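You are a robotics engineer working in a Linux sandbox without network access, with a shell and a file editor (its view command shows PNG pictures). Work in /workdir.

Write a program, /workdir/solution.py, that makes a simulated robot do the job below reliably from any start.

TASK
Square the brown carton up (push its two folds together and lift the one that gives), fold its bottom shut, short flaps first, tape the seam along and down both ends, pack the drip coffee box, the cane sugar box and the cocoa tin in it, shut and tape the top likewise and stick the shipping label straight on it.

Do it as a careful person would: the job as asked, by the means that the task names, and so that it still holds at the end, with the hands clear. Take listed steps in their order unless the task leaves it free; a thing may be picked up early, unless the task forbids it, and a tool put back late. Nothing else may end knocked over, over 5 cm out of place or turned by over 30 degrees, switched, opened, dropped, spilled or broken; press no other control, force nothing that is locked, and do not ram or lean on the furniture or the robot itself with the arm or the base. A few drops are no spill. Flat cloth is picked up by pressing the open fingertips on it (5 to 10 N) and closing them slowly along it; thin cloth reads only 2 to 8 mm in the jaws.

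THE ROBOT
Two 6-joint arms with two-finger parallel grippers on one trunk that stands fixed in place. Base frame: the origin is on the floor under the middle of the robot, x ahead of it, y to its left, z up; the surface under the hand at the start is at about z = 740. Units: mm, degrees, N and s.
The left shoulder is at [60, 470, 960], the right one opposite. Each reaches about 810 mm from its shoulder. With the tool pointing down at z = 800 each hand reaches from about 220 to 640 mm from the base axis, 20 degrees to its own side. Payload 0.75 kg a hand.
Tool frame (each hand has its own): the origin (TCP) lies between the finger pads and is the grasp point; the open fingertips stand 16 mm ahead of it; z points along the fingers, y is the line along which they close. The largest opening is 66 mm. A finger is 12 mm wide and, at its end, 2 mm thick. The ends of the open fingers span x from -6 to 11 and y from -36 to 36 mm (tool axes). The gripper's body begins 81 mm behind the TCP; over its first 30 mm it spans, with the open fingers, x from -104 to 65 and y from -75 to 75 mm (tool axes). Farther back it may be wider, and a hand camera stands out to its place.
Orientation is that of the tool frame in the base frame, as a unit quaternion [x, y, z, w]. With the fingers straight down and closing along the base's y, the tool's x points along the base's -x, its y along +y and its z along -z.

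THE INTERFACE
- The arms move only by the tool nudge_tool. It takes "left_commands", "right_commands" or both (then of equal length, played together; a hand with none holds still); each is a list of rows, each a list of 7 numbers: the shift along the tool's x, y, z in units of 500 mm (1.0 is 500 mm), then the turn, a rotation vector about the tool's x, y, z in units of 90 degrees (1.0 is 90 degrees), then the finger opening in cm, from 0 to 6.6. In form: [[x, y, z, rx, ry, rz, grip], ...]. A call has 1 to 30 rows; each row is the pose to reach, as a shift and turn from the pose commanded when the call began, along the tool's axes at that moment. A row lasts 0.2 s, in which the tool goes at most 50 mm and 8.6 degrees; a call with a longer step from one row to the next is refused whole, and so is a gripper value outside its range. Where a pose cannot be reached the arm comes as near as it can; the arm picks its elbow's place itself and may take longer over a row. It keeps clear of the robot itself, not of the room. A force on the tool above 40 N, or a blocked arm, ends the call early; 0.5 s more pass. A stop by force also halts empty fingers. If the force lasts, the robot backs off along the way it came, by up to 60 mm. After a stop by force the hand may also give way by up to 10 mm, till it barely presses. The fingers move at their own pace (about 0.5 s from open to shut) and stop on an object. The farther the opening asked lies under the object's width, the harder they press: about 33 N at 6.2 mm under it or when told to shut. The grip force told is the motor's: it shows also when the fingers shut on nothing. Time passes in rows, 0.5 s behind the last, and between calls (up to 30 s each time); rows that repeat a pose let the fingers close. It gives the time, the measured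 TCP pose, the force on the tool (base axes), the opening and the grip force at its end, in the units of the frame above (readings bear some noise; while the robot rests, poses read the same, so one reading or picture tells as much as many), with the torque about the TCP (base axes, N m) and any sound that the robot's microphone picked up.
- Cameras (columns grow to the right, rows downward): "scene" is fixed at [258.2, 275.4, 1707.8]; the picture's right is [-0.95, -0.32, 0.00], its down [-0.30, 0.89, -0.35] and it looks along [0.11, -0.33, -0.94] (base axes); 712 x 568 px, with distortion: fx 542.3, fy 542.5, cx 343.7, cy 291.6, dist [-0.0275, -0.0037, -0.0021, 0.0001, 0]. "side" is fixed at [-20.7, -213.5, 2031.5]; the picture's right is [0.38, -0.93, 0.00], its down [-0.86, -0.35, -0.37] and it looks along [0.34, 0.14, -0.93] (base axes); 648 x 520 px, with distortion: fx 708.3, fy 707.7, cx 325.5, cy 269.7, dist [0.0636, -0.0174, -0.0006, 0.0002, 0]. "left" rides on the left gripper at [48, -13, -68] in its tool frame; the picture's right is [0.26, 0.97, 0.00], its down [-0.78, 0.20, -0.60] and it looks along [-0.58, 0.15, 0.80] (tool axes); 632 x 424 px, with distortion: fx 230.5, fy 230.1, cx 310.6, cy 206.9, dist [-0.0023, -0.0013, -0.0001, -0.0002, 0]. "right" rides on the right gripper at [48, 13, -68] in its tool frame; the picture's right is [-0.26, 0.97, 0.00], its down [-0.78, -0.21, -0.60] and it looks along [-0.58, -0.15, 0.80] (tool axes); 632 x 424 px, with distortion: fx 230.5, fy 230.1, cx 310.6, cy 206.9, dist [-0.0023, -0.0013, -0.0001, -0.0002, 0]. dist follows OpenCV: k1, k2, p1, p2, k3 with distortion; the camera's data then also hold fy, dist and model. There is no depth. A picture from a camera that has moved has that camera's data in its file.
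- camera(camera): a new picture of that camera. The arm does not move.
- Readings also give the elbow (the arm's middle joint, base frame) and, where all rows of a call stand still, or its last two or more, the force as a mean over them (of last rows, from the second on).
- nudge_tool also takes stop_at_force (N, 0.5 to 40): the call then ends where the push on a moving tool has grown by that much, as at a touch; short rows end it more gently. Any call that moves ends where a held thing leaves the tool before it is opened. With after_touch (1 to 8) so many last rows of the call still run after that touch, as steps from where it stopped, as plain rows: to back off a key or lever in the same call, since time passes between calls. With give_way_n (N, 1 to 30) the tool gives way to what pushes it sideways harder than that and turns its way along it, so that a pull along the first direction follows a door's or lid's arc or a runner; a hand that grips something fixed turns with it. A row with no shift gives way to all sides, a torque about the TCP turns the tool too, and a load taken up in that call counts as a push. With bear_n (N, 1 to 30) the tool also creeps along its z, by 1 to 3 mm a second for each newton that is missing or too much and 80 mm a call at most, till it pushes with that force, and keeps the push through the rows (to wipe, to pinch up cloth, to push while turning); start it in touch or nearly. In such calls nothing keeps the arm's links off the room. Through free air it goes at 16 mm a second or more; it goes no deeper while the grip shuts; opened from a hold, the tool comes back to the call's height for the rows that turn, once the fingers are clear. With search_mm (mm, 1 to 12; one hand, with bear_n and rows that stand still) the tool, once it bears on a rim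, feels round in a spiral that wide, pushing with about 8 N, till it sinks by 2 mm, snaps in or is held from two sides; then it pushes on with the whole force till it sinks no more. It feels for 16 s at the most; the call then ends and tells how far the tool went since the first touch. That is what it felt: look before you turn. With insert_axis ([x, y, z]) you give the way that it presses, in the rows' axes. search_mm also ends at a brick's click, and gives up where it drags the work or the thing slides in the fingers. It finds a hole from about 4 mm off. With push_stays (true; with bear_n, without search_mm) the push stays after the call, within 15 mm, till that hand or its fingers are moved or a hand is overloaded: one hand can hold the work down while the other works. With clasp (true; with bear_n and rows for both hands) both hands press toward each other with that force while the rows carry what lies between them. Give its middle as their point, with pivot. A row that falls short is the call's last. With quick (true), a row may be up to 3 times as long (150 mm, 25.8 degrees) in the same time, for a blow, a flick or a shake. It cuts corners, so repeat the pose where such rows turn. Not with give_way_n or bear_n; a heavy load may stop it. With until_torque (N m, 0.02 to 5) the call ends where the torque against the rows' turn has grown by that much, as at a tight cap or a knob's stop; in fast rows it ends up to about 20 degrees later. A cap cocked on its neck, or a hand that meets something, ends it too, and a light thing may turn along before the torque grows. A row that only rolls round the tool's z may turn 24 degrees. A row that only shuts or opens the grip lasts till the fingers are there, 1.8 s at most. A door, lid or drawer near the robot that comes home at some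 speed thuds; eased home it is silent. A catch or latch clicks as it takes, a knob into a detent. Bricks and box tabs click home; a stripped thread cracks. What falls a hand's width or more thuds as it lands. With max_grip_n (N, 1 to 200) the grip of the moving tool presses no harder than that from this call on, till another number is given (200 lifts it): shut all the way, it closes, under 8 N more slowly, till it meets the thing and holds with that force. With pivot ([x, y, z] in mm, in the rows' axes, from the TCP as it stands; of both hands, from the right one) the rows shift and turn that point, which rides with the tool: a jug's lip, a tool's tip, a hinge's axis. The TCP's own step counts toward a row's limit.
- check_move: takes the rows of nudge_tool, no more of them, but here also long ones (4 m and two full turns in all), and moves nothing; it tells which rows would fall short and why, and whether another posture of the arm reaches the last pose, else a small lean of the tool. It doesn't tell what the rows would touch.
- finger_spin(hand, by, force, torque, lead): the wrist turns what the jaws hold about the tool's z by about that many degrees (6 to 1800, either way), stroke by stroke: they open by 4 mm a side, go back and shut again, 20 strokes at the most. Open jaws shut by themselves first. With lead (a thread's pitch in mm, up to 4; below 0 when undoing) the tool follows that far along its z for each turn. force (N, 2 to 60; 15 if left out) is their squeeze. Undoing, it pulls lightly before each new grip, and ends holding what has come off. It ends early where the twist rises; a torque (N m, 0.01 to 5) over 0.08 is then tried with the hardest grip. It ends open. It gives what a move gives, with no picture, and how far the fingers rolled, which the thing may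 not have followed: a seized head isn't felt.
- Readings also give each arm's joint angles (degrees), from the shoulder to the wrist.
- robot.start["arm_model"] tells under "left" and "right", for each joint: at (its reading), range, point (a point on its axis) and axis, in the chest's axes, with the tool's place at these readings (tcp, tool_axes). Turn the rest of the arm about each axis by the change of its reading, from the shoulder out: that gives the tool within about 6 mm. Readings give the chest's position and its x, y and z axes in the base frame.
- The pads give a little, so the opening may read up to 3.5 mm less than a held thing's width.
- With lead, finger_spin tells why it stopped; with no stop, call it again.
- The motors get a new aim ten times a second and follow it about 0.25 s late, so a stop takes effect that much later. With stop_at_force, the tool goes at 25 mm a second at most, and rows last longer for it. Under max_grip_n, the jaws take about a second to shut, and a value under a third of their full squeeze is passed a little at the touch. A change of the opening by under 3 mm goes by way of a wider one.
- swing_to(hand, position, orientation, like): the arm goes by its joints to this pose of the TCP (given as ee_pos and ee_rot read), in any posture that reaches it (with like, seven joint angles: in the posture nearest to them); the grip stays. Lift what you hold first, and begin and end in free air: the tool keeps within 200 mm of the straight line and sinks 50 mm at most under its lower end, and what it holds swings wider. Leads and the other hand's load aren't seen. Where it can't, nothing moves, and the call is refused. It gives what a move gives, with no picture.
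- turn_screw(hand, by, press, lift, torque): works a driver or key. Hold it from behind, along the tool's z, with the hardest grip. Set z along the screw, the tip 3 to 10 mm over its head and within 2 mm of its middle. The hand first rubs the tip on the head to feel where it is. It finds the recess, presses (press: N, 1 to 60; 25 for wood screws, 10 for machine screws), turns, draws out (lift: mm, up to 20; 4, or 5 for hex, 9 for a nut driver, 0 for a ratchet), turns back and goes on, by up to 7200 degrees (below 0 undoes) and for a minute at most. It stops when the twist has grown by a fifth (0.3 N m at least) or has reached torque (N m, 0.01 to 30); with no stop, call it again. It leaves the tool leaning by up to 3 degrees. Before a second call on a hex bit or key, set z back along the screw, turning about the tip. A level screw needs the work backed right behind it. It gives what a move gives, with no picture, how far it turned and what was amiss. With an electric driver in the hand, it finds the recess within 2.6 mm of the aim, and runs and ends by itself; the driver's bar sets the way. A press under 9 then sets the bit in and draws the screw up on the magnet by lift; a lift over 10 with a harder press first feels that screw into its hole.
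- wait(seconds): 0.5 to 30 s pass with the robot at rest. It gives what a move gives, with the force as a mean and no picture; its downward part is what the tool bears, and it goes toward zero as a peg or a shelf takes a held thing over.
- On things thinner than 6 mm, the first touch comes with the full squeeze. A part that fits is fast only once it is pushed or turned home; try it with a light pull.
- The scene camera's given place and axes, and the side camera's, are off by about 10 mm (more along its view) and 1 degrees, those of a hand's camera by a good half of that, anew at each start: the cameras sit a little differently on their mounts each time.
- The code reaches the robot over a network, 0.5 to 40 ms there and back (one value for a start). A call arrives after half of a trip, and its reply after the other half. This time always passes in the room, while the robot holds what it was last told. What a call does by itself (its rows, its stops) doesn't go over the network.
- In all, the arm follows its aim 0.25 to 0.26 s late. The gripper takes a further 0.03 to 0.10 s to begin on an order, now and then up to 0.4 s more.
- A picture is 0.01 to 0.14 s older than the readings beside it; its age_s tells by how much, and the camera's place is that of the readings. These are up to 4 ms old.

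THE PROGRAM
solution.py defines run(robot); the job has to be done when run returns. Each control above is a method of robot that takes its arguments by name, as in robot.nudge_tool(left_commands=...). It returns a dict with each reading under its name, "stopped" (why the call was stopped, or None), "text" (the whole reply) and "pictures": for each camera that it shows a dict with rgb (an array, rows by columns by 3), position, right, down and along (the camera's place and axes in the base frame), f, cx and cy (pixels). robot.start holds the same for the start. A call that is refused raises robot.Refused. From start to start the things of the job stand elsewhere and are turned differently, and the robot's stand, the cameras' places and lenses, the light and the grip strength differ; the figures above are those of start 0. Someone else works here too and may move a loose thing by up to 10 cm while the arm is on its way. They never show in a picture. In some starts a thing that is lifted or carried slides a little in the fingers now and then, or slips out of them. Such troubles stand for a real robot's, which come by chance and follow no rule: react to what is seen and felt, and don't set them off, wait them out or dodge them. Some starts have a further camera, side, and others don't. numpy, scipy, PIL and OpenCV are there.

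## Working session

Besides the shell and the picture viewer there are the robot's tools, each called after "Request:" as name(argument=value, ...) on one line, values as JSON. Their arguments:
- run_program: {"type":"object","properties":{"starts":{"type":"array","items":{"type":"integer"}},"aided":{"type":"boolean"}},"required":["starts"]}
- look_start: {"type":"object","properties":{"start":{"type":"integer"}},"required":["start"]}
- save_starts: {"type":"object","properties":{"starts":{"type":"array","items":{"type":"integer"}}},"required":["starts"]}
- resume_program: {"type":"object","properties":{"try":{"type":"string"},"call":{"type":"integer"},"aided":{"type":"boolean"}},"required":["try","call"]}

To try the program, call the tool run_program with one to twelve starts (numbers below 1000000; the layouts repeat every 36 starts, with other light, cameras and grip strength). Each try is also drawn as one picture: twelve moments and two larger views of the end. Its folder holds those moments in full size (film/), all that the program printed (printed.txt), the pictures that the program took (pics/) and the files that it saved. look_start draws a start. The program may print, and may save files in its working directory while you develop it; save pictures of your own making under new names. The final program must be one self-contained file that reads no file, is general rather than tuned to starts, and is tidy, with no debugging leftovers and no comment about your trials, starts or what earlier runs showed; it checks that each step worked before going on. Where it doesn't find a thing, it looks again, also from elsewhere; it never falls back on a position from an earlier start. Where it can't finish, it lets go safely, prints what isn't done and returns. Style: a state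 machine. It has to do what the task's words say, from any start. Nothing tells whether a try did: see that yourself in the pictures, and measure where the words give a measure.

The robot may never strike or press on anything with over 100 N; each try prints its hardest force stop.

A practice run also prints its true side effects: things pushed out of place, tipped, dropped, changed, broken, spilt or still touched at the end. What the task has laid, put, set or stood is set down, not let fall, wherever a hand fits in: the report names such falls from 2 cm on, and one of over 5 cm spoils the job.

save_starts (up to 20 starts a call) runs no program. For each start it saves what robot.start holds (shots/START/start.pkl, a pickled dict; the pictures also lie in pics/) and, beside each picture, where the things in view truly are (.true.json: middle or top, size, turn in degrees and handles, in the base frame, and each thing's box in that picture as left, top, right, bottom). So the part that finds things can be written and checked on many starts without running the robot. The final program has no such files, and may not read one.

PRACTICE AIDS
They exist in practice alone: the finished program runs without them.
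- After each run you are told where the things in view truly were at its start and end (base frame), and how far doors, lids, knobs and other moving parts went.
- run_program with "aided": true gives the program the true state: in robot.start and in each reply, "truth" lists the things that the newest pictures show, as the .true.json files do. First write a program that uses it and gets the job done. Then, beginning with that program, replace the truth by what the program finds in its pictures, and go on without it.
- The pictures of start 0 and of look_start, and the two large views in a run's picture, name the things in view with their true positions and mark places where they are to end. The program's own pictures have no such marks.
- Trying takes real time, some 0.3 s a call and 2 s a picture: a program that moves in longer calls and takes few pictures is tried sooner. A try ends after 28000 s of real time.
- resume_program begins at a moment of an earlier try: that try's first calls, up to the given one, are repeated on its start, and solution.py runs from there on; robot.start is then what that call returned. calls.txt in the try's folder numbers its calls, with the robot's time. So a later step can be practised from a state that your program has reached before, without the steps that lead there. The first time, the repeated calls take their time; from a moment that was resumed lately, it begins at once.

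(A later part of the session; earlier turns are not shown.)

```bash
cd /workdir; ls; wc -l src/*.py; cat tools/b.sh; cat src/i_job.py
```

```text
__pycache__
dev
pics
runs
shots
solution.py
src
start0
tools
view
   122 src/a_math.py
   393 src/b_arm.py
   216 src/c_vision.py
   126 src/d_shapes.py
   136 src/e_eyes.py
   217 src/f_folding.py
   281 src/g_taping.py
   127 src/h_goods.py
   638 src/i_job.py
  2256 total
# tools/b.sh ['python settings']  -> solution.py with the harness;  tools/b.sh final -> without
cd /workdir; if [ "$1" = final ]; then cat src/*.py > solution.py; else (cat src/*.py dev/harness.py; echo "$1") > solution.py; fi; python3 -m py_compile solution.py
# ----------------------------------------------------------------------------------------------- the job

WORK_HEADING = -56
AWAY_FROM_FEEDER = vec(365, -105, WORK_HEADING)
STRAIGHT, SPLAYED, FOLDED, SHUT = (0, 0, 0, 0), (-31, -31, -24, -24), (78, 78, 52, 52), (90, 90, 90, 90)
TRIES, SETBACKS = 4, 5

# Where each good goes along the carton, the hand's pitch for it, its grip off the middle and its slant coming down:
# the two boxes lie on each other in one half, the tin stands in the other half.
PACKING = {COFFEE: (-42, 85, 28, 14), SUGAR: (-42, 85, 28, 14), TIN: (55, 70, 0, -8)}
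SWINGS = {COFFEE: (0, 180), SUGAR: (0, 180), TIN: (0, 35, -35, 70, -70)}

# The state to go on with after a setback; the others are simply tried again.
AFTER_SETBACK = {"square": "find_carton", "stand_up": "find_carton", "turn_over": "find_carton", "shut": "check_flaps",
                 "hold": "check_flaps", "tape": "check_tape", "pack": "check_packing",
                 "stick_label": "check_label", "check_label": "stick_label"}


class Scene:
    """Where the things were last seen, and how to find them again."""

    def __init__(self, hands, eyes):
        self.hands, self.eyes = hands, eyes
        self.carton = vec(420, -150, -90)       # place and heading
        self.on_flaps, self.flaps = True, STRAIGHT
        self.outline, self.offsets = None, []   # the carton's last sighting, and the fixed camera's glances at it
        self.goods = {name: Block(430, 130, 0, *good.size[:2], TABLE + good.size[2]) for name, good in GOODS.items()}
        self.label, self.gun = Frame(520, 190, 0), Frame(620, -540, 10)

    @property
    def middle(self):
        return ON_FLAPS if self.on_flaps else ON_BOTTOM

    @property
    def creases(self):
        """The standing carton's frame at the height of the upper short flaps' creases."""
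        return Frame(*self.carton, self.middle + SHORT_CREASE)

    @property
    def top(self):
        return Frame(*self.carton, self.middle + 52.5)

    def see_shape(self, what, guesses, height, arms):
        """Find the carton in one of the shapes guessed, each with its further unknowns; returns those as seen."""
        def seek(pictures):
            return best_of(find(shape, np.r_[self.carton, unknowns], pictures, 280) for shape, unknowns in guesses)

        self.outline = self.eyes.locate(what, seek, vec(*self.carton[:2], height), 410, arms, 0.7)
        self.carton = self.outline.x[:3].copy()
        return self.outline.x[3:]

    def see_flat(self):
        self.see_shape("flat carton", [(FLAT_CARTON, [])], TABLE, [self.hands.right])
        self.hands.blocks["carton"] = Block(*self.carton, 362, 253, TABLE + 12)
        return Frame(*self.carton)

    def see_tube(self):
        """Find the opened carton; returns the angle between its walls."""
        self.hands.blocks["carton"] = Block(*self.carton, 230, 253, TABLE + 157)
        return self.see_shape("opened carton", [(TUBE, [90])], TABLE + 80, self.hands.arms)[0]

    def see_carton(self, arms=None):
        """Find the standing carton and how its flaps lean."""
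        self.block_carton()
        guess = standing_carton(self.on_flaps), [0, *self.flaps, *[0] * 4 * self.on_flaps]
        x = self.see_shape("carton", [guess], self.middle + 15, arms or self.hands.arms)
        self.carton[2] += x[0] / 2
        self.flaps = np.minimum(x[1:5], 90)
        self.block_carton()
        return self.creases

    def block_carton(self):
        outward = FLAP * max(0, -cos_sin(min(self.flaps))[1])
        top = self.middle + LONG_CREASE + FLAP * max(cos_sin(angle)[0] for angle in self.flaps)
        self.hands.blocks["carton"] = Block(*self.carton, 2 * (OUTER_LENGTH + outward), 2 * (OUTER_WIDTH + outward), top)

    def glance(self):
        """How far the fixed camera shows the carton from its last sighting; None if it does not show it well."""
        (shape, x), picture = self.outline[:2], self.eyes.overview()
        sighting = find(shape, x, [picture], 170)
        if sighting.quality < 0.6 or abs(wrap(sighting.x[2] - x[2], 180)) > 45:
            return None
        shown, meant = (shape.hulls(place)[0].mean(0) for place in (sighting.x, x))
        return (picture.on_plane(picture.project(shown[None], sighting.nudges[0])[0], shown[2]) - meant)[:2]

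    def still_there(self):
        """Just before the hands touch the carton: see that nobody has moved it. The fixed camera has an error of its
        own, so only an offset unlike all earlier ones counts."""
        if (offset := self.glance()) is not None:
            unlike = min((norm(offset - earlier) for earlier in self.offsets), default=0)
            self.offsets.append(offset)
            if unlike > 22:
                raise Setback("the carton has been moved")

    def see_tape(self):
        """Look along the seam from both ends; returns each of the tape's spots' contrast to the card."""
        shape, x = self.outline[:2]
        contrast = np.full(len(TAPE_SPOTS), -1.0)
        for views in SEAM_VIEWS:
            for arm, view in zip(self.hands.arms, views):
                picture = self.eyes.look(arm, self.creases.at(z=-20), 370, view)
                if picture and (sighting := fit(shape, x, [picture])).quality > 0.6:
                    top = Frame(*sighting.x[:3], self.middle + 52)
                    contrast = np.maximum(contrast, tape_contrast(picture, top, sighting.nudges[0]))
            if contrast.min() > TAPE_CONTRAST:
                break
        return contrast

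    def seek_good(self, name, pictures, within=350):
        """Seek a good on either side, with some doubt about the side that it did not lie on last."""
        good, sightings = self.goods[name], []
        length, width, height = *2 * good.half, good.top - TABLE
        for size, doubt in (((length, width, height), 0), ((length, height, width), 0.12)):
            sighting = find(good_shape(name, size), vec(*good.origin[:2], good.heading), pictures, within)
            sightings.append(sighting._replace(quality=sighting.quality - doubt))
        return best_of(sightings)

    def see_good(self, name, sighting=None, enough=0.8):
        if sighting is None or sighting.quality < enough:
            sighting = self.eyes.locate(name, lambda pictures: self.seek_good(name, pictures),
                                        self.goods[name].at(z=TABLE + 20), 280, [self.hands.left])
        length, width, height = np.ptp(sighting.shape.hulls(NONE)[0], axis=0).round()
        self.goods[name] = self.hands.blocks[name] = Block(*sighting.x, length, width, TABLE + height)

    def in_carton(self, name):
        """Look into the open carton: whether enough of a good's colour shows there."""
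        box = self.creases
        for view in (VIEWS[3], VIEWS[0], VIEWS[4]):
            if picture := self.eyes.look(self.hands.left, box.origin, 270, view):
                opening = picture.filled(picture.silhouette([box.place(cuboid((-100, 100), (-70, 70), (0,)))]))
                if (picture.mask(GOODS[name].colour) & opening).sum() > 0.012 * opening.sum():
                    return True
        return False

    def seek_label(self, pictures, expected, height, within, check=None):
        return best_of(find(rigid(colour, LABEL, height, 180), vec(*expected.origin[:2], expected.heading), pictures,
                            within, check) for colour in ("white", "light"))

    def see_label(self, picture=None):
        def seek(pictures):
            return self.seek_label(pictures, self.label, LABEL_HEIGHT, 260, on_feeder)

        if picture is None or (sighting := seek([picture])).quality < 0.8:
            sighting = self.eyes.locate("label", seek, self.label.at(z=LABEL_HEIGHT), 280, [self.hands.left])
        self.label = Frame(*sighting.x[:2], wrap(sighting.x[2], 180))
        self.hands.blocks["feeder"] = Block(*self.label.at(21)[:2], self.label.heading, 142, 120, LABEL_HEIGHT)

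    def label_still_there(self):
        self.still_there()
        sighting = self.seek_label([self.eyes.snap(self.hands.left)], self.label, LABEL_HEIGHT, 130, on_feeder)
        if sighting.quality > 0.6 and norm(sighting.x[:2] - self.label.origin[:2]) > 12:
            raise Setback("the label has been moved")

    def see_gun(self, picture=None):
        def seek(pictures):
            return find(LYING_GUN, vec(*self.gun.at(*GUN_HANDLE[:2])[:2], self.gun.heading), pictures, 600)

        if picture is None or (sighting := seek([picture])).quality < 0.7:
            sighting = self.eyes.locate("tape gun", seek, self.gun.at(-170, 45, GUN_HEIGHT), 300,
                                        [self.hands.right], 0.7)
        self.gun = Frame(*Frame(*sighting.x).at(*-GUN_HANDLE[:2])[:2], sighting.x[2])
        self.hands.blocks["gun"] = Block(*self.gun.at(-141, 50)[:2], self.gun.heading, 307, 110, TABLE + 58)


class Job:
    """The state machine. Each state is a method that looks, acts, checks, and returns the name of the next state."""

    def __init__(self, robot):
        self.hands = Hands(robot)
        self.eyes = Eyes(self.hands)
        self.scene = Scene(self.hands, self.eyes)
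        self.state = "calibrate"
        self.setbacks = Counter()
        self.todo = ["squaring the carton", "shutting the bottom", "taping the bottom",
                     *(f"packing the {name}" for name in GOODS), "shutting the top", "taping the top", "the label"]
        self.flat_place = self.bottom_place = self.pack_place = None
        self.gun_home = self.gun_way = self.strip = self.bare = None

    def run(self):
        while self.state:
            self.advance()
        self.clear_hands()
        if self.todo:
            print("Not done:", ", ".join(self.todo))

    def advance(self):
        try:
            self.state = getattr(self, self.state)()
        except (Setback, self.hands.robot.Refused) as setback:
            print(f"{self.state}: {setback}")
            self.state = AFTER_SETBACK.get(self.state, self.state) if self.may_repeat(self.state) else None
            self.clear_hands()

    def repeats(self, what):
        """How often something was repeated since the last step got done."""
        return self.setbacks[what, len(self.todo)]

    def may_repeat(self, what, times=SETBACKS):
        self.setbacks[what, len(self.todo)] += 1
        return self.repeats(what) <= times

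    def done(self, step):
        if step in self.todo:
            self.todo.remove(step)

    @property
    def side(self):
        return "bottom" if self.scene.on_flaps else "top"

    def clear_hands(self):
        """Back out, put down what is held and go to rest, as far as that can be done."""
        hands = self.hands
        for step in (self.back_out, self.put_gun_back, self.put_good_down,
                     lambda: hands.rest(hands.left), lambda: hands.rest(hands.right)):
            try:
                step()
            except (Setback, hands.robot.Refused) as setback:
                print("clearing the hands:", setback)

    def back_out(self):
        hands = self.hands
        for arm in hands.arms:
            if hands.gap(arm) < 8:
                arm.holding = None
        low = [arm for arm in hands.arms if arm.holding in GOODS or not arm.holding and hands.clearance(arm, arm.q) < 20]
        if low:
            ways = {arm: arm.goal.pushing(NONE) for arm in low}
            back = {arm: pose.shifted(-25 * pose.R[:, 2]) for arm, pose in ways.items()}
            hands.move(**{arm.name: [ways[arm], back[arm], back[arm].shifted(90 * Z)] for arm in low}, step=12)

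    # ---- getting ready

    def calibrate(self):
        for arm in self.hands.arms:
            self.hands.rest(arm)
        self.scene.see_flat()
        self.hands.rest(self.hands.right)
        self.scene.outline = self.eyes.calibrate(self.scene.carton)
        self.scene.carton = self.scene.outline.x.copy()
        self.scene.still_there()
        return "survey"

    def survey(self):
        """Find the other things, and choose places for the work that keep clear of the feeder and the gun."""
        scene = self.scene
        picture = self.eyes.look(self.hands.left, vec(440, 150, TABLE), 430, VIEWS[0])
        for name in GOODS:
            scene.see_good(name, scene.seek_good(name, [picture]))
            self.eyes.bare |= scene.goods[name].beside(self.eyes.cells) < 20
        scene.see_label(picture)
        self.eyes.look(self.hands.left, vec(400, 300, TABLE), 400, VIEWS[3])
        scene.see_gun()
        self.flat_place = self.free_place(385, -115, 100, (-85, -75, -95), [(0, 430, 310), (-10, 640, 190)])
        self.bottom_place = self.free_place(378, -55, 60, (WORK_HEADING,), [(0, 290, 230)])
        self.pack_place = self.free_place(375, -20, 30, (WORK_HEADING,), [(0, 270, 210)])
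        self.pack_place[2] += ramp(self.pack_place[1], (-50, 0), (-20, 6))   # the far end has to stay in the gun's reach
        return "clear_table"

    def free_place(self, x, y, leeway, headings, footprints):
        """A place near x, y where the footprints (shift along, length, width) are free."""
        def merit(place):
            blocks = [Block(*Frame(*place).at(u)[:2], place[2], length, width) for u, length, width in footprints]
            gap = min(block.gap(self.hands.blocks[name]) for block in blocks for name in ("feeder", "gun"))
            return 5 * min(gap, 0) - math.hypot(1.5 * (place[0] - x), place[1] - y) - abs(place[2] - headings[0])

        places = itertools.product(range(x - 30, x + 31, 10), range(y + 20, y - leeway - 1, -10), headings)
        return vec(*max(places, key=merit))

    def spare_room(self, good):
        """How far a good lies from where the carton and the left hand will be, how far the hand that takes it keeps
        from the splayed flaps, and how far it lies within that arm's easy reach."""
        arm, flat = self.hands.left, Frame(*self.flat_place)
        zones = [Block(*self.flat_place, 420, 300), Block(*flat.at(-250)[:2], flat.heading, 200, 190)]
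        for place in (self.bottom_place, self.pack_place):
            zones.append(Block(*Frame(*place).at(-90)[:2], place[2], 400, 190))
        heading = taking_heading(arm, good)
        hand = Block(*(good.origin + (2 * good.half[0] - 70) * toward(heading))[:2], heading, 190, 170)
        flaps = [Block(*self.pack_place, *size) for size in ((300, 150), (210, 220))]
        return min(585 - norm((good.origin - arm.shoulder) * LEVEL), *map(hand.gap, flaps), *map(good.gap, zones))
< truncated lines 304-335 >
            return min(room, self.spare_room(spot)) - 300 * off_table + liking / 50

        spots = self.spots(name, range(300, 600, 20), range(190, 420, 15), (-90, -45, 0))
        return max(spots, key=lambda spot: merit(*spot))[0]

    def middle_spot(self, name):
        """A free spot that both hands reach well."""
        spots = self.spots(name, range(330, 480, 20), range(-20, 140, 20), (20, 45))
        return max(spots, key=lambda spot: 5 * min(spot[1], 35) - norm(spot[0].origin - (380, 30, 0)))[0]

    def carry_paths(self, arm, name, ways, target):
        return [carry_path(arm, self.scene.goods[name], target, way) for way in ways]

    def room_to_carry(self, arm, name, ways, target, steps=None):
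        paths = [path[:steps] for path in self.carry_paths(arm, name, ways, target)]
        return self.hands.plan(arm, paths, ("carton", name)).room

    def park(self, name):
        """Carry a good to a bare spot; one that the left hand cannot take, the right hand brings nearer."""
        def on_table(spot):
            return Frame(*spot.origin[:2], spot.heading, TABLE)

        hands, scene = self.hands, self.scene
        ways = [Way(pitch, swing, skew, 0, 0, TABLE + 105)
                for skew in (0, 18) for pitch in (85, 70, 55, 42) for swing in SWINGS[name]]
        arm, spot = hands.left, self.bare_spot(name)
        if (room := self.room_to_carry(arm, name, ways, on_table(spot), 6)) < 3:
            middle = self.middle_spot(name)
            if self.room_to_carry(hands.right, name, ways, on_table(middle)) > room + 1:
                arm, spot = hands.right, middle
        self.carry(arm, name, ways, lambda: on_table(spot))
        scene.goods[name] = hands.blocks[name] = spot
        hands.rest(hands.right)

    def carry(self, arm, name, ways, target, look_at_target=None):
        """Reach for a good, look at it from close by, take it and set it down on the frame that target() gives."""
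        hands, scene = self.hands, self.scene
        arm.tip = TIP
        for _ in range(TRIES):
            before = scene.goods[name]
            hands.rest(hands.other(arm))
            path = hands.enter(arm, self.carry_paths(arm, name, ways, target()), ("carton", name))
            hands.move_one(arm, path[1], step=25)
            sighting = scene.seek_good(name, [self.eyes.snap(arm)], 130)
            if sighting.quality > 0.5 and norm(sighting.x[:2] - before.origin[:2]) < 15:
                break
            hands.move_one(arm, path[0], step=25)
            hands.rest(hands.right)
            scene.see_good(name, sighting)
        else:
            raise Setback(f"the {name} does not stay where it was seen")
        scene.see_good(name, sighting, 0.5)
        good = scene.goods[name]
        way = min(ways, key=lambda way: arm.goal.steps_to(carry_path(arm, good, target(), way)[1], 20, 6))
        pick_up(hands, arm, name, carry_path(arm, good, target(), way), 2 * good.half[1])
        del hands.blocks[name]
        if look_at_target:
            look_at_target()
        set_down(hands, arm, carry_path(arm, good, target(), way), 2 * good.half[1])

    def put_good_down(self):
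        """Set a good that is still in a hand down on a free spot."""
        hands = self.hands
        for arm, free_spot in zip(hands.arms, (self.bare_spot, self.middle_spot)):
            if (name := arm.holding) in GOODS:
                spot, pitch = free_spot(name), -math.degrees(math.asin(arm.goal.R[2, 2]))
                target = Frame(*spot.origin[:2], spot.heading, TABLE)
                path = carry_path(arm, spot, target, Way(pitch, 0, 0, 0, 0, TABLE + 202))
                hands.move_one(arm, arm.goal.shifted(max(0, path[6].p[2] - arm.goal.p[2]) * Z))
                set_down(hands, arm, path, 2 * spot.half[1])
                self.scene.goods[name] = hands.blocks[name] = spot

    def lay_out(self):
        """Drag the flat carton to where both hands reach its folds."""
        self.hands.rest(self.hands.left)
        for _ in range(TRIES):
            flat = self.scene.see_flat()
            miss = self.scene.carton - self.flat_place
            if norm(miss[:2]) < 18 and abs(miss[2]) < 7:
                return "square"
            drag_flat(self.hands, flat, Frame(*self.flat_place))
        raise Setback("the flat carton does not go to its place")

    # ---- squaring and standing up

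    def square(self):
        flat = Frame(*self.scene.carton)
        crease = spring_open(self.hands, flat, self.scene.still_there)
        self.scene.carton = vec(*flat.at(-63)[:2], flat.heading)
        bend_over(self.hands, crease, flat.heading, 14)
        return "stand_up"

    def stand_up(self):
        """Turn the squared carton onto its top flaps."""
        angle = self.scene.see_tube()
        tube = Frame(*self.scene.carton)
        if angle < 80:
            bend_over(self.hands, tube.at(105, 0, TABLE + 2.5), tube.heading, angle)
            raise Setback("the carton had sprung back")
        self.done("squaring the carton")
        start, end = tube.at(75 * cos_sin(angle)[0])[:2], self.bottom_place
        keys = [(*start, TABLE + 88, tube.heading, 0, 21), (*start, TABLE + 183, tube.heading, 0, 7),
                (*(start + end[:2]) / 2, TABLE + 175, (tube.heading + end[2]) / 2, -45, 0),
                (*end[:2], ON_FLAPS + 50, end[2], -90, 3.5), (*end[:2], ON_FLAPS - 1, end[2], -90, 7)]
        clasp_and_carry(self.hands, [(keys, (45,)), (keys, (-45,))], self.scene.still_there)
        self.scene.carton, self.scene.flaps = end.copy(), STRAIGHT
        return "shut"

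    def find_carton(self):
        """See how the carton lies after a setback, and go on from there."""
        scene, taped = self.scene, "shutting the bottom" not in self.todo
        guesses = [(standing_carton(True), [0, *SHUT, *STRAIGHT])] if taped else [
            (FLAT_CARTON, []), (TUBE, [90]), (TUBE, [50]), (standing_carton(True), [0] * 9)]
        self.hands.blocks["carton"] = Block(*scene.carton, 330, 330, TABLE + (180 if taped else 255))
        scene.see_shape("carton", guesses, TABLE + 80, self.hands.arms)
        if not taped:
            return "lay_out" if scene.outline.shape is FLAT_CARTON else "stand_up" if scene.outline.shape is TUBE else "shut"
        if scene.see_tape()[3:-3].max() > 2 * TAPE_CONTRAST:
            return "turn_over"
        scene.on_flaps, scene.flaps = False, STRAIGHT
        return "splay"

    def at_work_place(self):
        """Look at the standing carton, and carry it back to its place if it has strayed."""
        scene, place = self.scene, self.bottom_place if self.scene.on_flaps else self.pack_place
        for _ in range(2):
            box = scene.see_carton()
            if norm(scene.carton[:2] - place[:2]) < 40 and abs(scene.carton[2] - place[2]) < 15:
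                break
            keys = [(*pose[:2], scene.middle + z, pose[2], 0, 25)
                    for pose, z in ((scene.carton, 0), (scene.carton, 15), (place, 15), (place, -1))]
            clasp_and_carry(self.hands, [(keys, (0, 180))], scene.still_there)
            scene.carton = place.copy()
        else:
            box = scene.see_carton()
        return box

    # ---- shutting and taping

    def shut(self):
        box = self.at_work_place()
        fold_flaps(self.hands, box, self.scene.flaps, 114 if self.scene.on_flaps else 104, self.scene.still_there)
        self.scene.flaps = FOLDED
        return "check_flaps"

    def check_flaps(self):
        """The long flaps have to lie over the short ones; if not, they are opened and folded again."""
        self.at_work_place()
        long_flaps = self.scene.flaps[2:]
        if min(long_flaps) > 25:
            self.bare = np.ones(len(TAPE_SPOTS), bool)
            return "hold"
        if not self.may_repeat("folding", 3):
            return None
        return "splay" if max(long_flaps) > 8 else "shut"

    def hold(self):
        hands, scene = self.hands, self.scene
        hold_shut(hands, scene.creases)
        scene.flaps = SHUT
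        scene.see_carton([hands.right])
        if hands.tip(hands.left)[2] > scene.creases.origin[2] + 19:
            raise Setback("the flaps do not go down")
        self.done(f"shutting the {self.side}")
        return "tape"

    def take_gun(self):
        """Returns the grip on it."""
        hands, scene, arm = self.hands, self.scene, self.hands.right

        def approach():
            lifts = [gun_lift(scene.gun, twist, x) for twist in (0, 7, 14, 21, 28) for x in (520, 545)]
            return hands.enter(arm, [[lift[0].shifted(130 * Z).opened(OPEN), lift[0].shifted(30 * Z).opened(46), *lift]
                                     for lift in lifts], ("gun",))

        arm.tip = TIP
        for _ in range(TRIES):
            approach()
            before = scene.gun.origin
            scene.see_gun(self.eyes.snap(arm))
            if norm(scene.gun.origin - before) < 20:
                break
        _, above, *lift = approach()
        hands.move(right=above)
        hands.move(right=lift[0].shifted(-11 * Z).opened(above.grip), step=6)
        if hands.tip(arm)[2] > TABLE + 15:
            raise Setback("a finger has landed on the gun")
        lift = [pose.shifted((hands.tip(arm)[2] - TABLE) * Z) for pose in lift]
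        hands.move(right=lift[0].opened(above.grip), rows=3)
        hands.grip(arm, 0, 5)
        if not 16 < hands.gap(arm) < 30:
            hands.grip(arm, OPEN)
            raise Setback("the gun's handle is not in the fingers")
        arm.holding, self.gun_home, self.gun_way = "gun", self.gun_home or lift[0], lift[1:2]
        hands.move(right=lift[1], step=15)
        grip = shifted_grip(GUN_GRIP, measure_grip(self.eyes, GUN_GRIP, vec(8, 4, 1, 2)))
        self.gun_way = lift[1:]
        hands.move(right=lift[2:-2])
        bear_gun(arm, GUN_GRIP)
        hands.move(right=lift[-2:], step=15)
        return grip

    def put_gun_back(self):
        hands, arm = self.hands, self.hands.right
        if arm.holding == "gun":
            way = self.gun_way[::-1]
            if self.strip:
                self.strip.leave()
            hands.move(right=way[0], step=30)
            hands.move(right=way[:2], step=15)
            arm.load, arm.tip = None, TIP
            hands.move(right=[*way[2:], self.gun_home], step=15)
            arm.holding = None
            hands.grip(arm, 46)
            hands.move(right=arm.goal.shifted(130 * Z), step=30)
        arm.load = self.strip = None

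    def tape(self):
        hands = self.hands
        self.strip = TapeRun(self.eyes, self.scene.creases, self.take_gun(), self.bare)
        self.strip.up_the_end()
        self.strip.along_the_seam()
        self.strip.down_the_end()
        self.put_gun_back()
        hands.move(left=hands.left.goal.pushing(NONE).shifted(70 * Z))
        return "check_tape"

    def check_tape(self):
        """Tape again while there are gaps."""
        self.at_work_place()
        if min(self.scene.flaps[2:]) < 75:
            return "check_flaps" if self.may_repeat("taping", 3) else None
        contrast = self.scene.see_tape()
        self.bare = (contrast >= 0) & (contrast < TAPE_CONTRAST)
        if not self.bare.any():
            self.done(f"taping the {self.side}")
        elif self.may_repeat("taping", 3):
            return "hold"
        elif self.bare.sum() > 3:
            return None
        return "turn_over" if self.scene.on_flaps else "stick_label"

    # ---- packing

    def turn_over(self):
        scene = self.scene
        (*start, heading), end = scene.carton, self.pack_place
        near_feeder = Block(*end[:2], -65, 230, 320).gap(self.hands.blocks["feeder"]) < 0
        high, rolls = ON_FLAPS + (110 if near_feeder else 55), (0, 20, -20, 45, -45, 135, -135, 160, -160, 180)
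        clasp_and_carry(self.hands, [
            ([(*start, ON_FLAPS, heading, 0, pitch), (*(start + end[:2]) / 2, high, -65, 0, 10),
              (*end[:2], high, -65, way, 10), (*end[:2], ON_BOTTOM + 1, end[2], way, 25)], rolls)
            for way in (180, -180) for pitch in (15, 28)], scene.still_there)
        scene.carton, scene.on_flaps, scene.flaps = end.copy(), False, STRAIGHT
        return "splay"

    @property
    def unpacked(self):
        return [name for name in GOODS if f"packing the {name}" in self.todo]

    def splay(self):
        box = self.at_work_place()
        splay_flaps(self.hands, box, self.scene.flaps, self.scene.still_there)
        self.scene.flaps = SPLAYED
        return "pack" if self.unpacked and not self.scene.on_flaps else "shut"

    def pack(self):
        hands, scene, name = self.hands, self.scene, self.unpacked[0]
        u, pitch, off_centre, slant = PACKING[name]
        floor = 7 + (scene.goods[COFFEE].top if name == SUGAR else TABLE)
        ways = [Way(pitch, swing, 0, off_centre, slant, TABLE + 202) for swing in SWINGS[name]]

        def target():
            return Frame(*scene.creases.at(u)[:2], scene.carton[2], floor)

        def look_at_target():
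            scene.see_carton([hands.right])
            hands.rest(hands.right)

        awkward = (self.repeats("pack") > 1 + self.repeats("parking") or self.in_the_way(name, 15)
                   or self.room_to_carry(hands.left, name, ways, target(), 6) < 1
                   or self.room_to_carry(hands.left, name, ways, target()) < -5)
        if awkward and self.may_repeat("parking", 3):
            self.park(name)
            return "pack"
        self.carry(hands.left, name, ways, target, look_at_target)
        return "check_packing"

    def check_packing(self):
        name = self.unpacked[0]
        if self.scene.in_carton(name):
            self.hands.blocks.pop(name, None)
            self.done(f"packing the {name}")
        else:
            self.scene.see_good(name)
            if not self.may_repeat("packing"):
                return None
        return "pack" if self.unpacked else "shut"

    # ---- the label

    def stick_label(self):
        def see_top():
            scene.see_carton([hands.right])
            return scene.top

        hands, scene = self.hands, self.scene
        scene.see_label()
        if hands.plan(hands.left, label_paths(scene.label, scene.top), ("feeder",)).room < -2:
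            self.pack_place = AWAY_FROM_FEEDER
            self.at_work_place()
        lay_label(hands, label_paths(scene.label, scene.top), scene.label_still_there, see_top)
        return "check_label"

    def check_label(self):
        scene = self.scene
        box = self.at_work_place()
        meant = Frame(*box.at(0, LABEL_SIDE)[:2], box.heading)
        x = self.eyes.locate("label on the carton", lambda pictures: scene.seek_label(pictures, meant, ON_BOTTOM + 53, 70),
                             meant.at(z=ON_BOTTOM + 53), 260, [self.hands.left], 0.7).x
        if abs(x[2] - box.heading) < 8:
            self.done("the label")
        return None


def run(robot):
    Job(robot).run()
```

```bash
cd /workdir; cat src/g_taping.py
```

```text
# ------------------------------------------------------------------------------------------------ taping

GUN_GRIP = (vec(-192, 33.2, -3), pitched(0, 90, 180))   # the TCP's pose in the gun's frame
GUN_MASS_CENTRE, GUN_WEIGHT = vec(-130, 45, 0), 3.5
ROLLER = 12.0
END_WALL = OUTER_LENGTH + ROLLER
DOWN_THE_END, NEAR_EDGE = -48, -4   # heights over the top: of the strip's ends, and of the end wall's upper edge


def with_gun(roller, axes, grip, push=NONE):
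    return Pose(roller + axes @ grip[0], axes @ grip[1], 0, push)


def bear_gun(arm, grip):
    arm.tip = -grip[1].T @ grip[0]
    arm.load = grip[1].T @ (GUN_MASS_CENTRE - grip[0]), GUN_WEIGHT


def gun_lift(gun, twist, x):
    """The hand's way from where it grips the lying gun, askew by twist: it turns the gun on the table, rolls it up
    over its back edge, so that its weight does not twist it in the fingers, and lifts it."""
    grip = (GUN_GRIP[0] - 7 * Z, GUN_GRIP[1])
    across, edge = turn(90 * Z), vec(-106, 114, -29)
    pivot = vec(x, -470, GUN_HEIGHT) + across @ (edge - grip[0] * LEVEL)
    first = with_gun(gun.at(z=GUN_HEIGHT), turn(gun.heading * Z), grip)
    path = [first._replace(R=turn(twist * Z) @ first.R)]
    for roll in np.linspace(0, 72, 13):
        axes = across @ turn(-roll * X)
        path.append(with_gun(pivot - axes @ edge + (2 + roll / 30) * Z, axes, grip))
    return path + [path[-1].shifted(vec(10, 0, 60)), Pose(vec(520, -470, 1060), pitched(0, 0), 0, NONE)]


def rehang_gun(hands, handle, home, turn_over):
    """Lift the gun by its handle's end till it hangs from the fingers, and lay it down at home, on the same side or
    on the other. Both frames are the handle's."""
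    def path(roll, pitch, rounds):
        def hand(point, heading, pitch, grip=0):
            return arm.pose(point + (TABLE + 5) * Z, pitch, heading, roll, grip)

        first = handle.heading + 180 * turn_over
        last = first + wrap(home.heading - first) + 360 * rounds
        taken, over = handle.at(-42), home.at(30, 0, 310)
        return [hand(taken + 70 * Z, first, pitch, OPEN), hand(taken, first, pitch, 50), hand(taken + 80 * Z, first, pitch),
                *(hand(over, heading, 90) for heading in np.linspace(first, last, 4)),
                *(hand(home.at(u, 0, z), last, pitch) for u, z, pitch in (
                    (30, 310, 50), (10, 260, 50), (-40, 235, 55), (-70, 195, 60), (-60, 100, 65), (-42, 0, 70))),
                hand(home.at(-42, 0, 130), last, 70, 50)]

    arm = hands.right
    arm.tip = TIP
    poses = hands.enter(arm, [path(roll, pitch, rounds) for pitch in (90, 70, 110, 50, 130)
                              for rounds in (0, 1, -1) for roll in (0, 180)], ("gun",))
    hands.move(right=poses[1], step=12)
    hands.grip(arm, 0, 5)
    if not 16 < hands.gap(arm) < 32:
        hands.grip(arm, OPEN)
        raise Setback("the gun's handle is not in the fingers")
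    hands.move(right=poses[2:-1], step=15)
    hands.grip(arm, 50)
    hands.move(right=poses[-1])


def measure_grip(eyes, grip, spread):
    """How far the gun sits otherwise in the right hand than grip has it."""
    hands = eyes.hands
    picture = eyes.snap(hands.right)
    picture.slack = picture.slack / 4
    shape, red = held_gun(hands.where(hands.right), grip, spread), picture.mask("red")

    def likeness(x):
        expected = picture.filled(picture.silhouette(shape.hulls(x)))
        return (expected & red).sum() / (expected | red).sum()

    guess = max((vec(slid, 0, 0, 0) for slid in range(-60, 31, 3)), key=likeness)
    if abs(guess[0]) > 24:
        raise Setback("the gun has slid in the fingers")
    sighting = fit(shape, guess, [picture])
    return sighting.x if sighting.quality > 0.15 else guess


class TapeRun:
    """One strip of tape: up the carton's +u end, along the seam and down the other end, feeling for the edges and
    listening for the tape as it comes off the roll.

    A key gives the roller's goal in the seam's plane: how far along, how high over the top, the gun's lean, and the
    push along and down. The leans are such that the pushes do not pry the fingers open."""

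    def __init__(self, eyes, box, grip, bare):
        self.eyes, self.hands, self.arm, self.box, self.grip = eyes, eyes.hands, eyes.hands.right, box, grip
        self.along, self.top = -box.u, box.at(z=5.5)
        self.bare = bare          # which of the TAPE_SPOTS have no tape yet
        self.first_gap = self.hands.gap(self.arm)
        self.prying = -1          # which way the push pries the fingers open
        self.offset = NONE        # where the roller was felt to be, less where the readings have it
        self.heard_at = -math.inf
        self.detours = [-12, 12, 0, -24, 24]
        self.aside, self.trim, self.key = 0.0, 0.0, (-END_WALL - 5, 65, 145, 0, 0)

    def held(self):
        """The grip, turned by as much as the fingers are pried open."""
        wider = max(0, self.hands.gap(self.arm) - self.first_gap - 0.1)
        pry = self.prying * (3 * wider + min(2.5, 5 * max(0, wider - 0.15)))
        return self.grip[0], turn(pry * Z) @ self.grip[1]

    def look(self):
        change = measure_grip(self.eyes, self.held(), vec(2, 2, 6, 2))
        slid = abs(change[0]) > 9
        self.grip, self.offset = shifted_grip(self.grip, change * (slid, 1, 1, 0)), self.offset * (not slid)

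    def pose(self, key):
        along, height, lean, push, press = key
        co, si = cos_sin(lean)
        x, y = -self.along * co - Z * si, Z * co - self.along * si
        roller = self.top - self.offset + self.along * along + Z * height + self.box.v * (self.aside - self.trim)
        return with_gun(roller, np.column_stack([x, y, np.cross(x, y)]), self.held(), push * self.along - press * Z)

    @property
    def place(self):
        d = self.hands.tip(self.arm) + self.offset - self.top
        return vec(d @ self.along, d[2])

    def go(self, *keys, step=10):
        """Move through keys; returns what was heard on the way."""
        before = len(self.hands.sounds)
        route = between([self.key, *keys], lambda d: max(2, norm(d[:2]) / step, abs(d[2]) / 4))
        bear_gun(self.arm, self.held())
        self.hands.move(right=[self.pose(key) for key in route], step=max(step, 24))
        self.key = keys[-1]
        bear_gun(self.arm, self.held())
        self.trim = np.clip(0.7 * self.trim + 0.3 * self.hands.lag(self.arm) @ self.box.v, -10, 10)
        if "rip" in self.hands.sounds[before:]:
            self.heard_at = self.key[0]
        return self.hands.sounds[before:]

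    def felt(self, axis, value):
        """Take it that the roller is at this value of an axis; returns how far off it seemed."""
        miss = self.place[axis] - value
        if abs(miss) > 30:
            raise Setback("the roller is not where it should be")
        self.offset = self.offset - (self.along, Z)[axis] * miss
        return miss

    def settle(self, axis, key):
        for _ in range(4):
            self.go(key)
            if abs(self.felt(axis, key[axis])) < 2:
                return
        raise Setback("the roller did not find the carton")

    def roll_to_edge(self, axis, sense, keys, expected):
        """Roll on till the surface falls away, and take the roller's place from that edge."""
        before = 0
        for key in keys:
            self.go(key)
            fell = max(0, sense * self.felt(axis, key[axis]))
            if key[1 - axis] > expected and (fell > 3.5 or fell + before > 5):
                fell += before
                break
            before = fell if fell > 1.2 else 0
        else:
            raise Setback("the roller did not find the carton's edge")
        past = math.sqrt(ROLLER ** 2 - max(0, ROLLER - fell) ** 2)
        self.felt(axis, keys[0][axis] + sense * fell)
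        self.felt(1 - axis, past + (OUTER_LENGTH if axis else NEAR_EDGE))
        self.key = (*self.place, *self.key[2:])

    def on_end(self, height, away=0, push=0):
        lean = ramp(self.top[2] + height - TABLE, (50, 143), (105, 170))
        return -END_WALL - away, height, lean, push, -push / 6

    def on_top(self, along, up=0, press=5):
        return along, ROLLER + up, ramp(along, (-97, 98), (-83, 90), (-20, 90), (78, 38)), press / 10, press

    def up_the_end(self):
        self.go(self.key)
        for push in (4, 5.5):
            self.look()
            self.go(self.on_end(30, 35), self.on_end(-5, 35), self.on_end(DOWN_THE_END, 35), step=20)
            self.go(self.on_end(DOWN_THE_END, 12))
            self.settle(0, self.on_end(DOWN_THE_END, 0, 2.5))
            self.roll_to_edge(0, 1, [self.on_end(height, 0, push) for height in range(DOWN_THE_END, 40, 8)], -24)
            self.go((-114, 24, self.key[2], 0, 0))
            if self.heard_at > -math.inf or not self.bare[:3].any():
                break
        self.blame_the_grip()
        self.go((-108, 24, 140, 0, 0))
        self.look()
        self.land(-100)
        self.heard_at = -97

    def blame_the_grip(self):
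        """While the gun is level, a miss in height comes from how it sits in the fingers, and will turn with it."""
        tilt = math.degrees(self.offset[2] / norm(self.grip[0]))
        self.grip, self.offset = (self.grip[0], turn(tilt * Z) @ self.grip[1]), self.offset * LEVEL

    def land(self, along):
        """Set the roller down on the top; if it drops over the edge instead, a little farther on."""
        for up, press in ((14, 0), (7, 0), (0, 4.5)):
            self.go(self.on_top(along, up, press))
        if self.place[1] < ROLLER - 6 or self.place[0] < along - 4:
            self.go(self.on_top(along - 8, 14, 0))
            self.offset = self.offset - 9 * self.along
            self.go(self.on_top(along, 14, 0))
        self.settle(1, self.on_top(along, 0, 4.5))

    def step_on_top(self, along):
        """Roll a little way, and hop over what may stop the roller."""
        for _ in range(3):
            self.go(self.on_top(along))
            stuck = self.place[0]
            if stuck > along - 8:
                self.felt(1, ROLLER)
                return
            self.key = self.on_top(stuck)
            self.go(self.on_top(stuck, 12, 0), self.on_top(stuck + 16, 12, 0), self.on_top(stuck + 16))
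        raise Setback("the roller is stuck")

    def roll_on_top(self, goal):
        """Roll to a place. Where no tape has come off for a stretch, go back and try again a little to one side."""
        while self.key[0] < goal:
            self.step_on_top(min(goal, self.key[0] + 20))
            here = self.key[0]
            if not self.bare[3:-3][abs(TAPE_SPOTS[3:-3, 0] + here) < 30].all():
                self.heard_at = here
            if here - self.heard_at > 32 and self.detours:
                self.go(self.on_top(here, 14, 0))
                self.aside = self.detours.pop(0)
                self.land(max(-101, self.heard_at - 20))

    def along_the_seam(self):
        """Once the tape holds the flaps, the left hand makes way and pins the carton beside the seam."""
        def pin(u, v, z, pitch, heading=self.box.heading - 58, press=0):
            return left.pose(self.box.at(u, v, z), pitch, heading, grip=0, push=-press * Z)

        left = self.hands.left
        self.roll_on_top(-20)
        self.hands.move(left=left.pose(self.box.at(-55, 0, 40), 45), step=12)
        self.hands.move(left=[pin(-70, 90, 60, 58, None), pin(-60, 90, 60, 45), pin(0, 62, 25, 32)], step=30)
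        self.hands.move(left=pin(0, 62, 9, 32, press=10), step=6)
        self.roll_on_top(78)
        self.roll_to_edge(1, -1, [self.on_top(along, 0, 4.5) for along in range(84, 150, 6)], 85)

    def down_the_end(self):
        """Roll down the far end, from just under its edge, and lean the gun till its blade cuts the tape."""
        def on_wall(height, push=4, lean=24):
            return END_WALL + 7 * (push == 0), height, lean, -push, 0

        def roll(*heights):
            for height in heights:
                self.go(on_wall(height, lean=24 + 6 * (height < -30)))
                self.felt(0, END_WALL)

        self.go(on_wall(8, 0, 38), on_wall(-4, 0))
        self.look()
        self.prying, self.heard_at = 1, -math.inf
        for first, aside in ((-5, 0), (-1, -10), (1, 20)):
            self.aside += aside
            self.go(on_wall(first, 0))
            self.settle(0, on_wall(first - 3, 3))
            for _ in range(4):
                roll(first)
                if self.place[1] > first - 3:
                    break
            roll(-12, -20, -29, -38)
            if self.heard_at > -math.inf or not self.bare[-3:].any():
                break
            self.go(on_wall(-38, 0))
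        roll(DOWN_THE_END, DOWN_THE_END - 6)
        for lean in range(36, 70, 6):
            if self.go(on_wall(DOWN_THE_END - 6, lean=lean))[-1:] == ["snap"]:
                break

    def leave(self):
        """Back off the carton and fly the gun over it to the near end."""
        along, height, lean = self.key[:3]
        if abs(along) > OUTER_LENGTH:
            along = math.copysign(END_WALL + 40, along)
        self.go((along, height + 6, lean, 0, 0))
        self.go((along, 60, ramp(along, (-160, 120), (160, 70)), 0, 0), (-END_WALL - 50, 60, 120, 0, 0), step=24)
```

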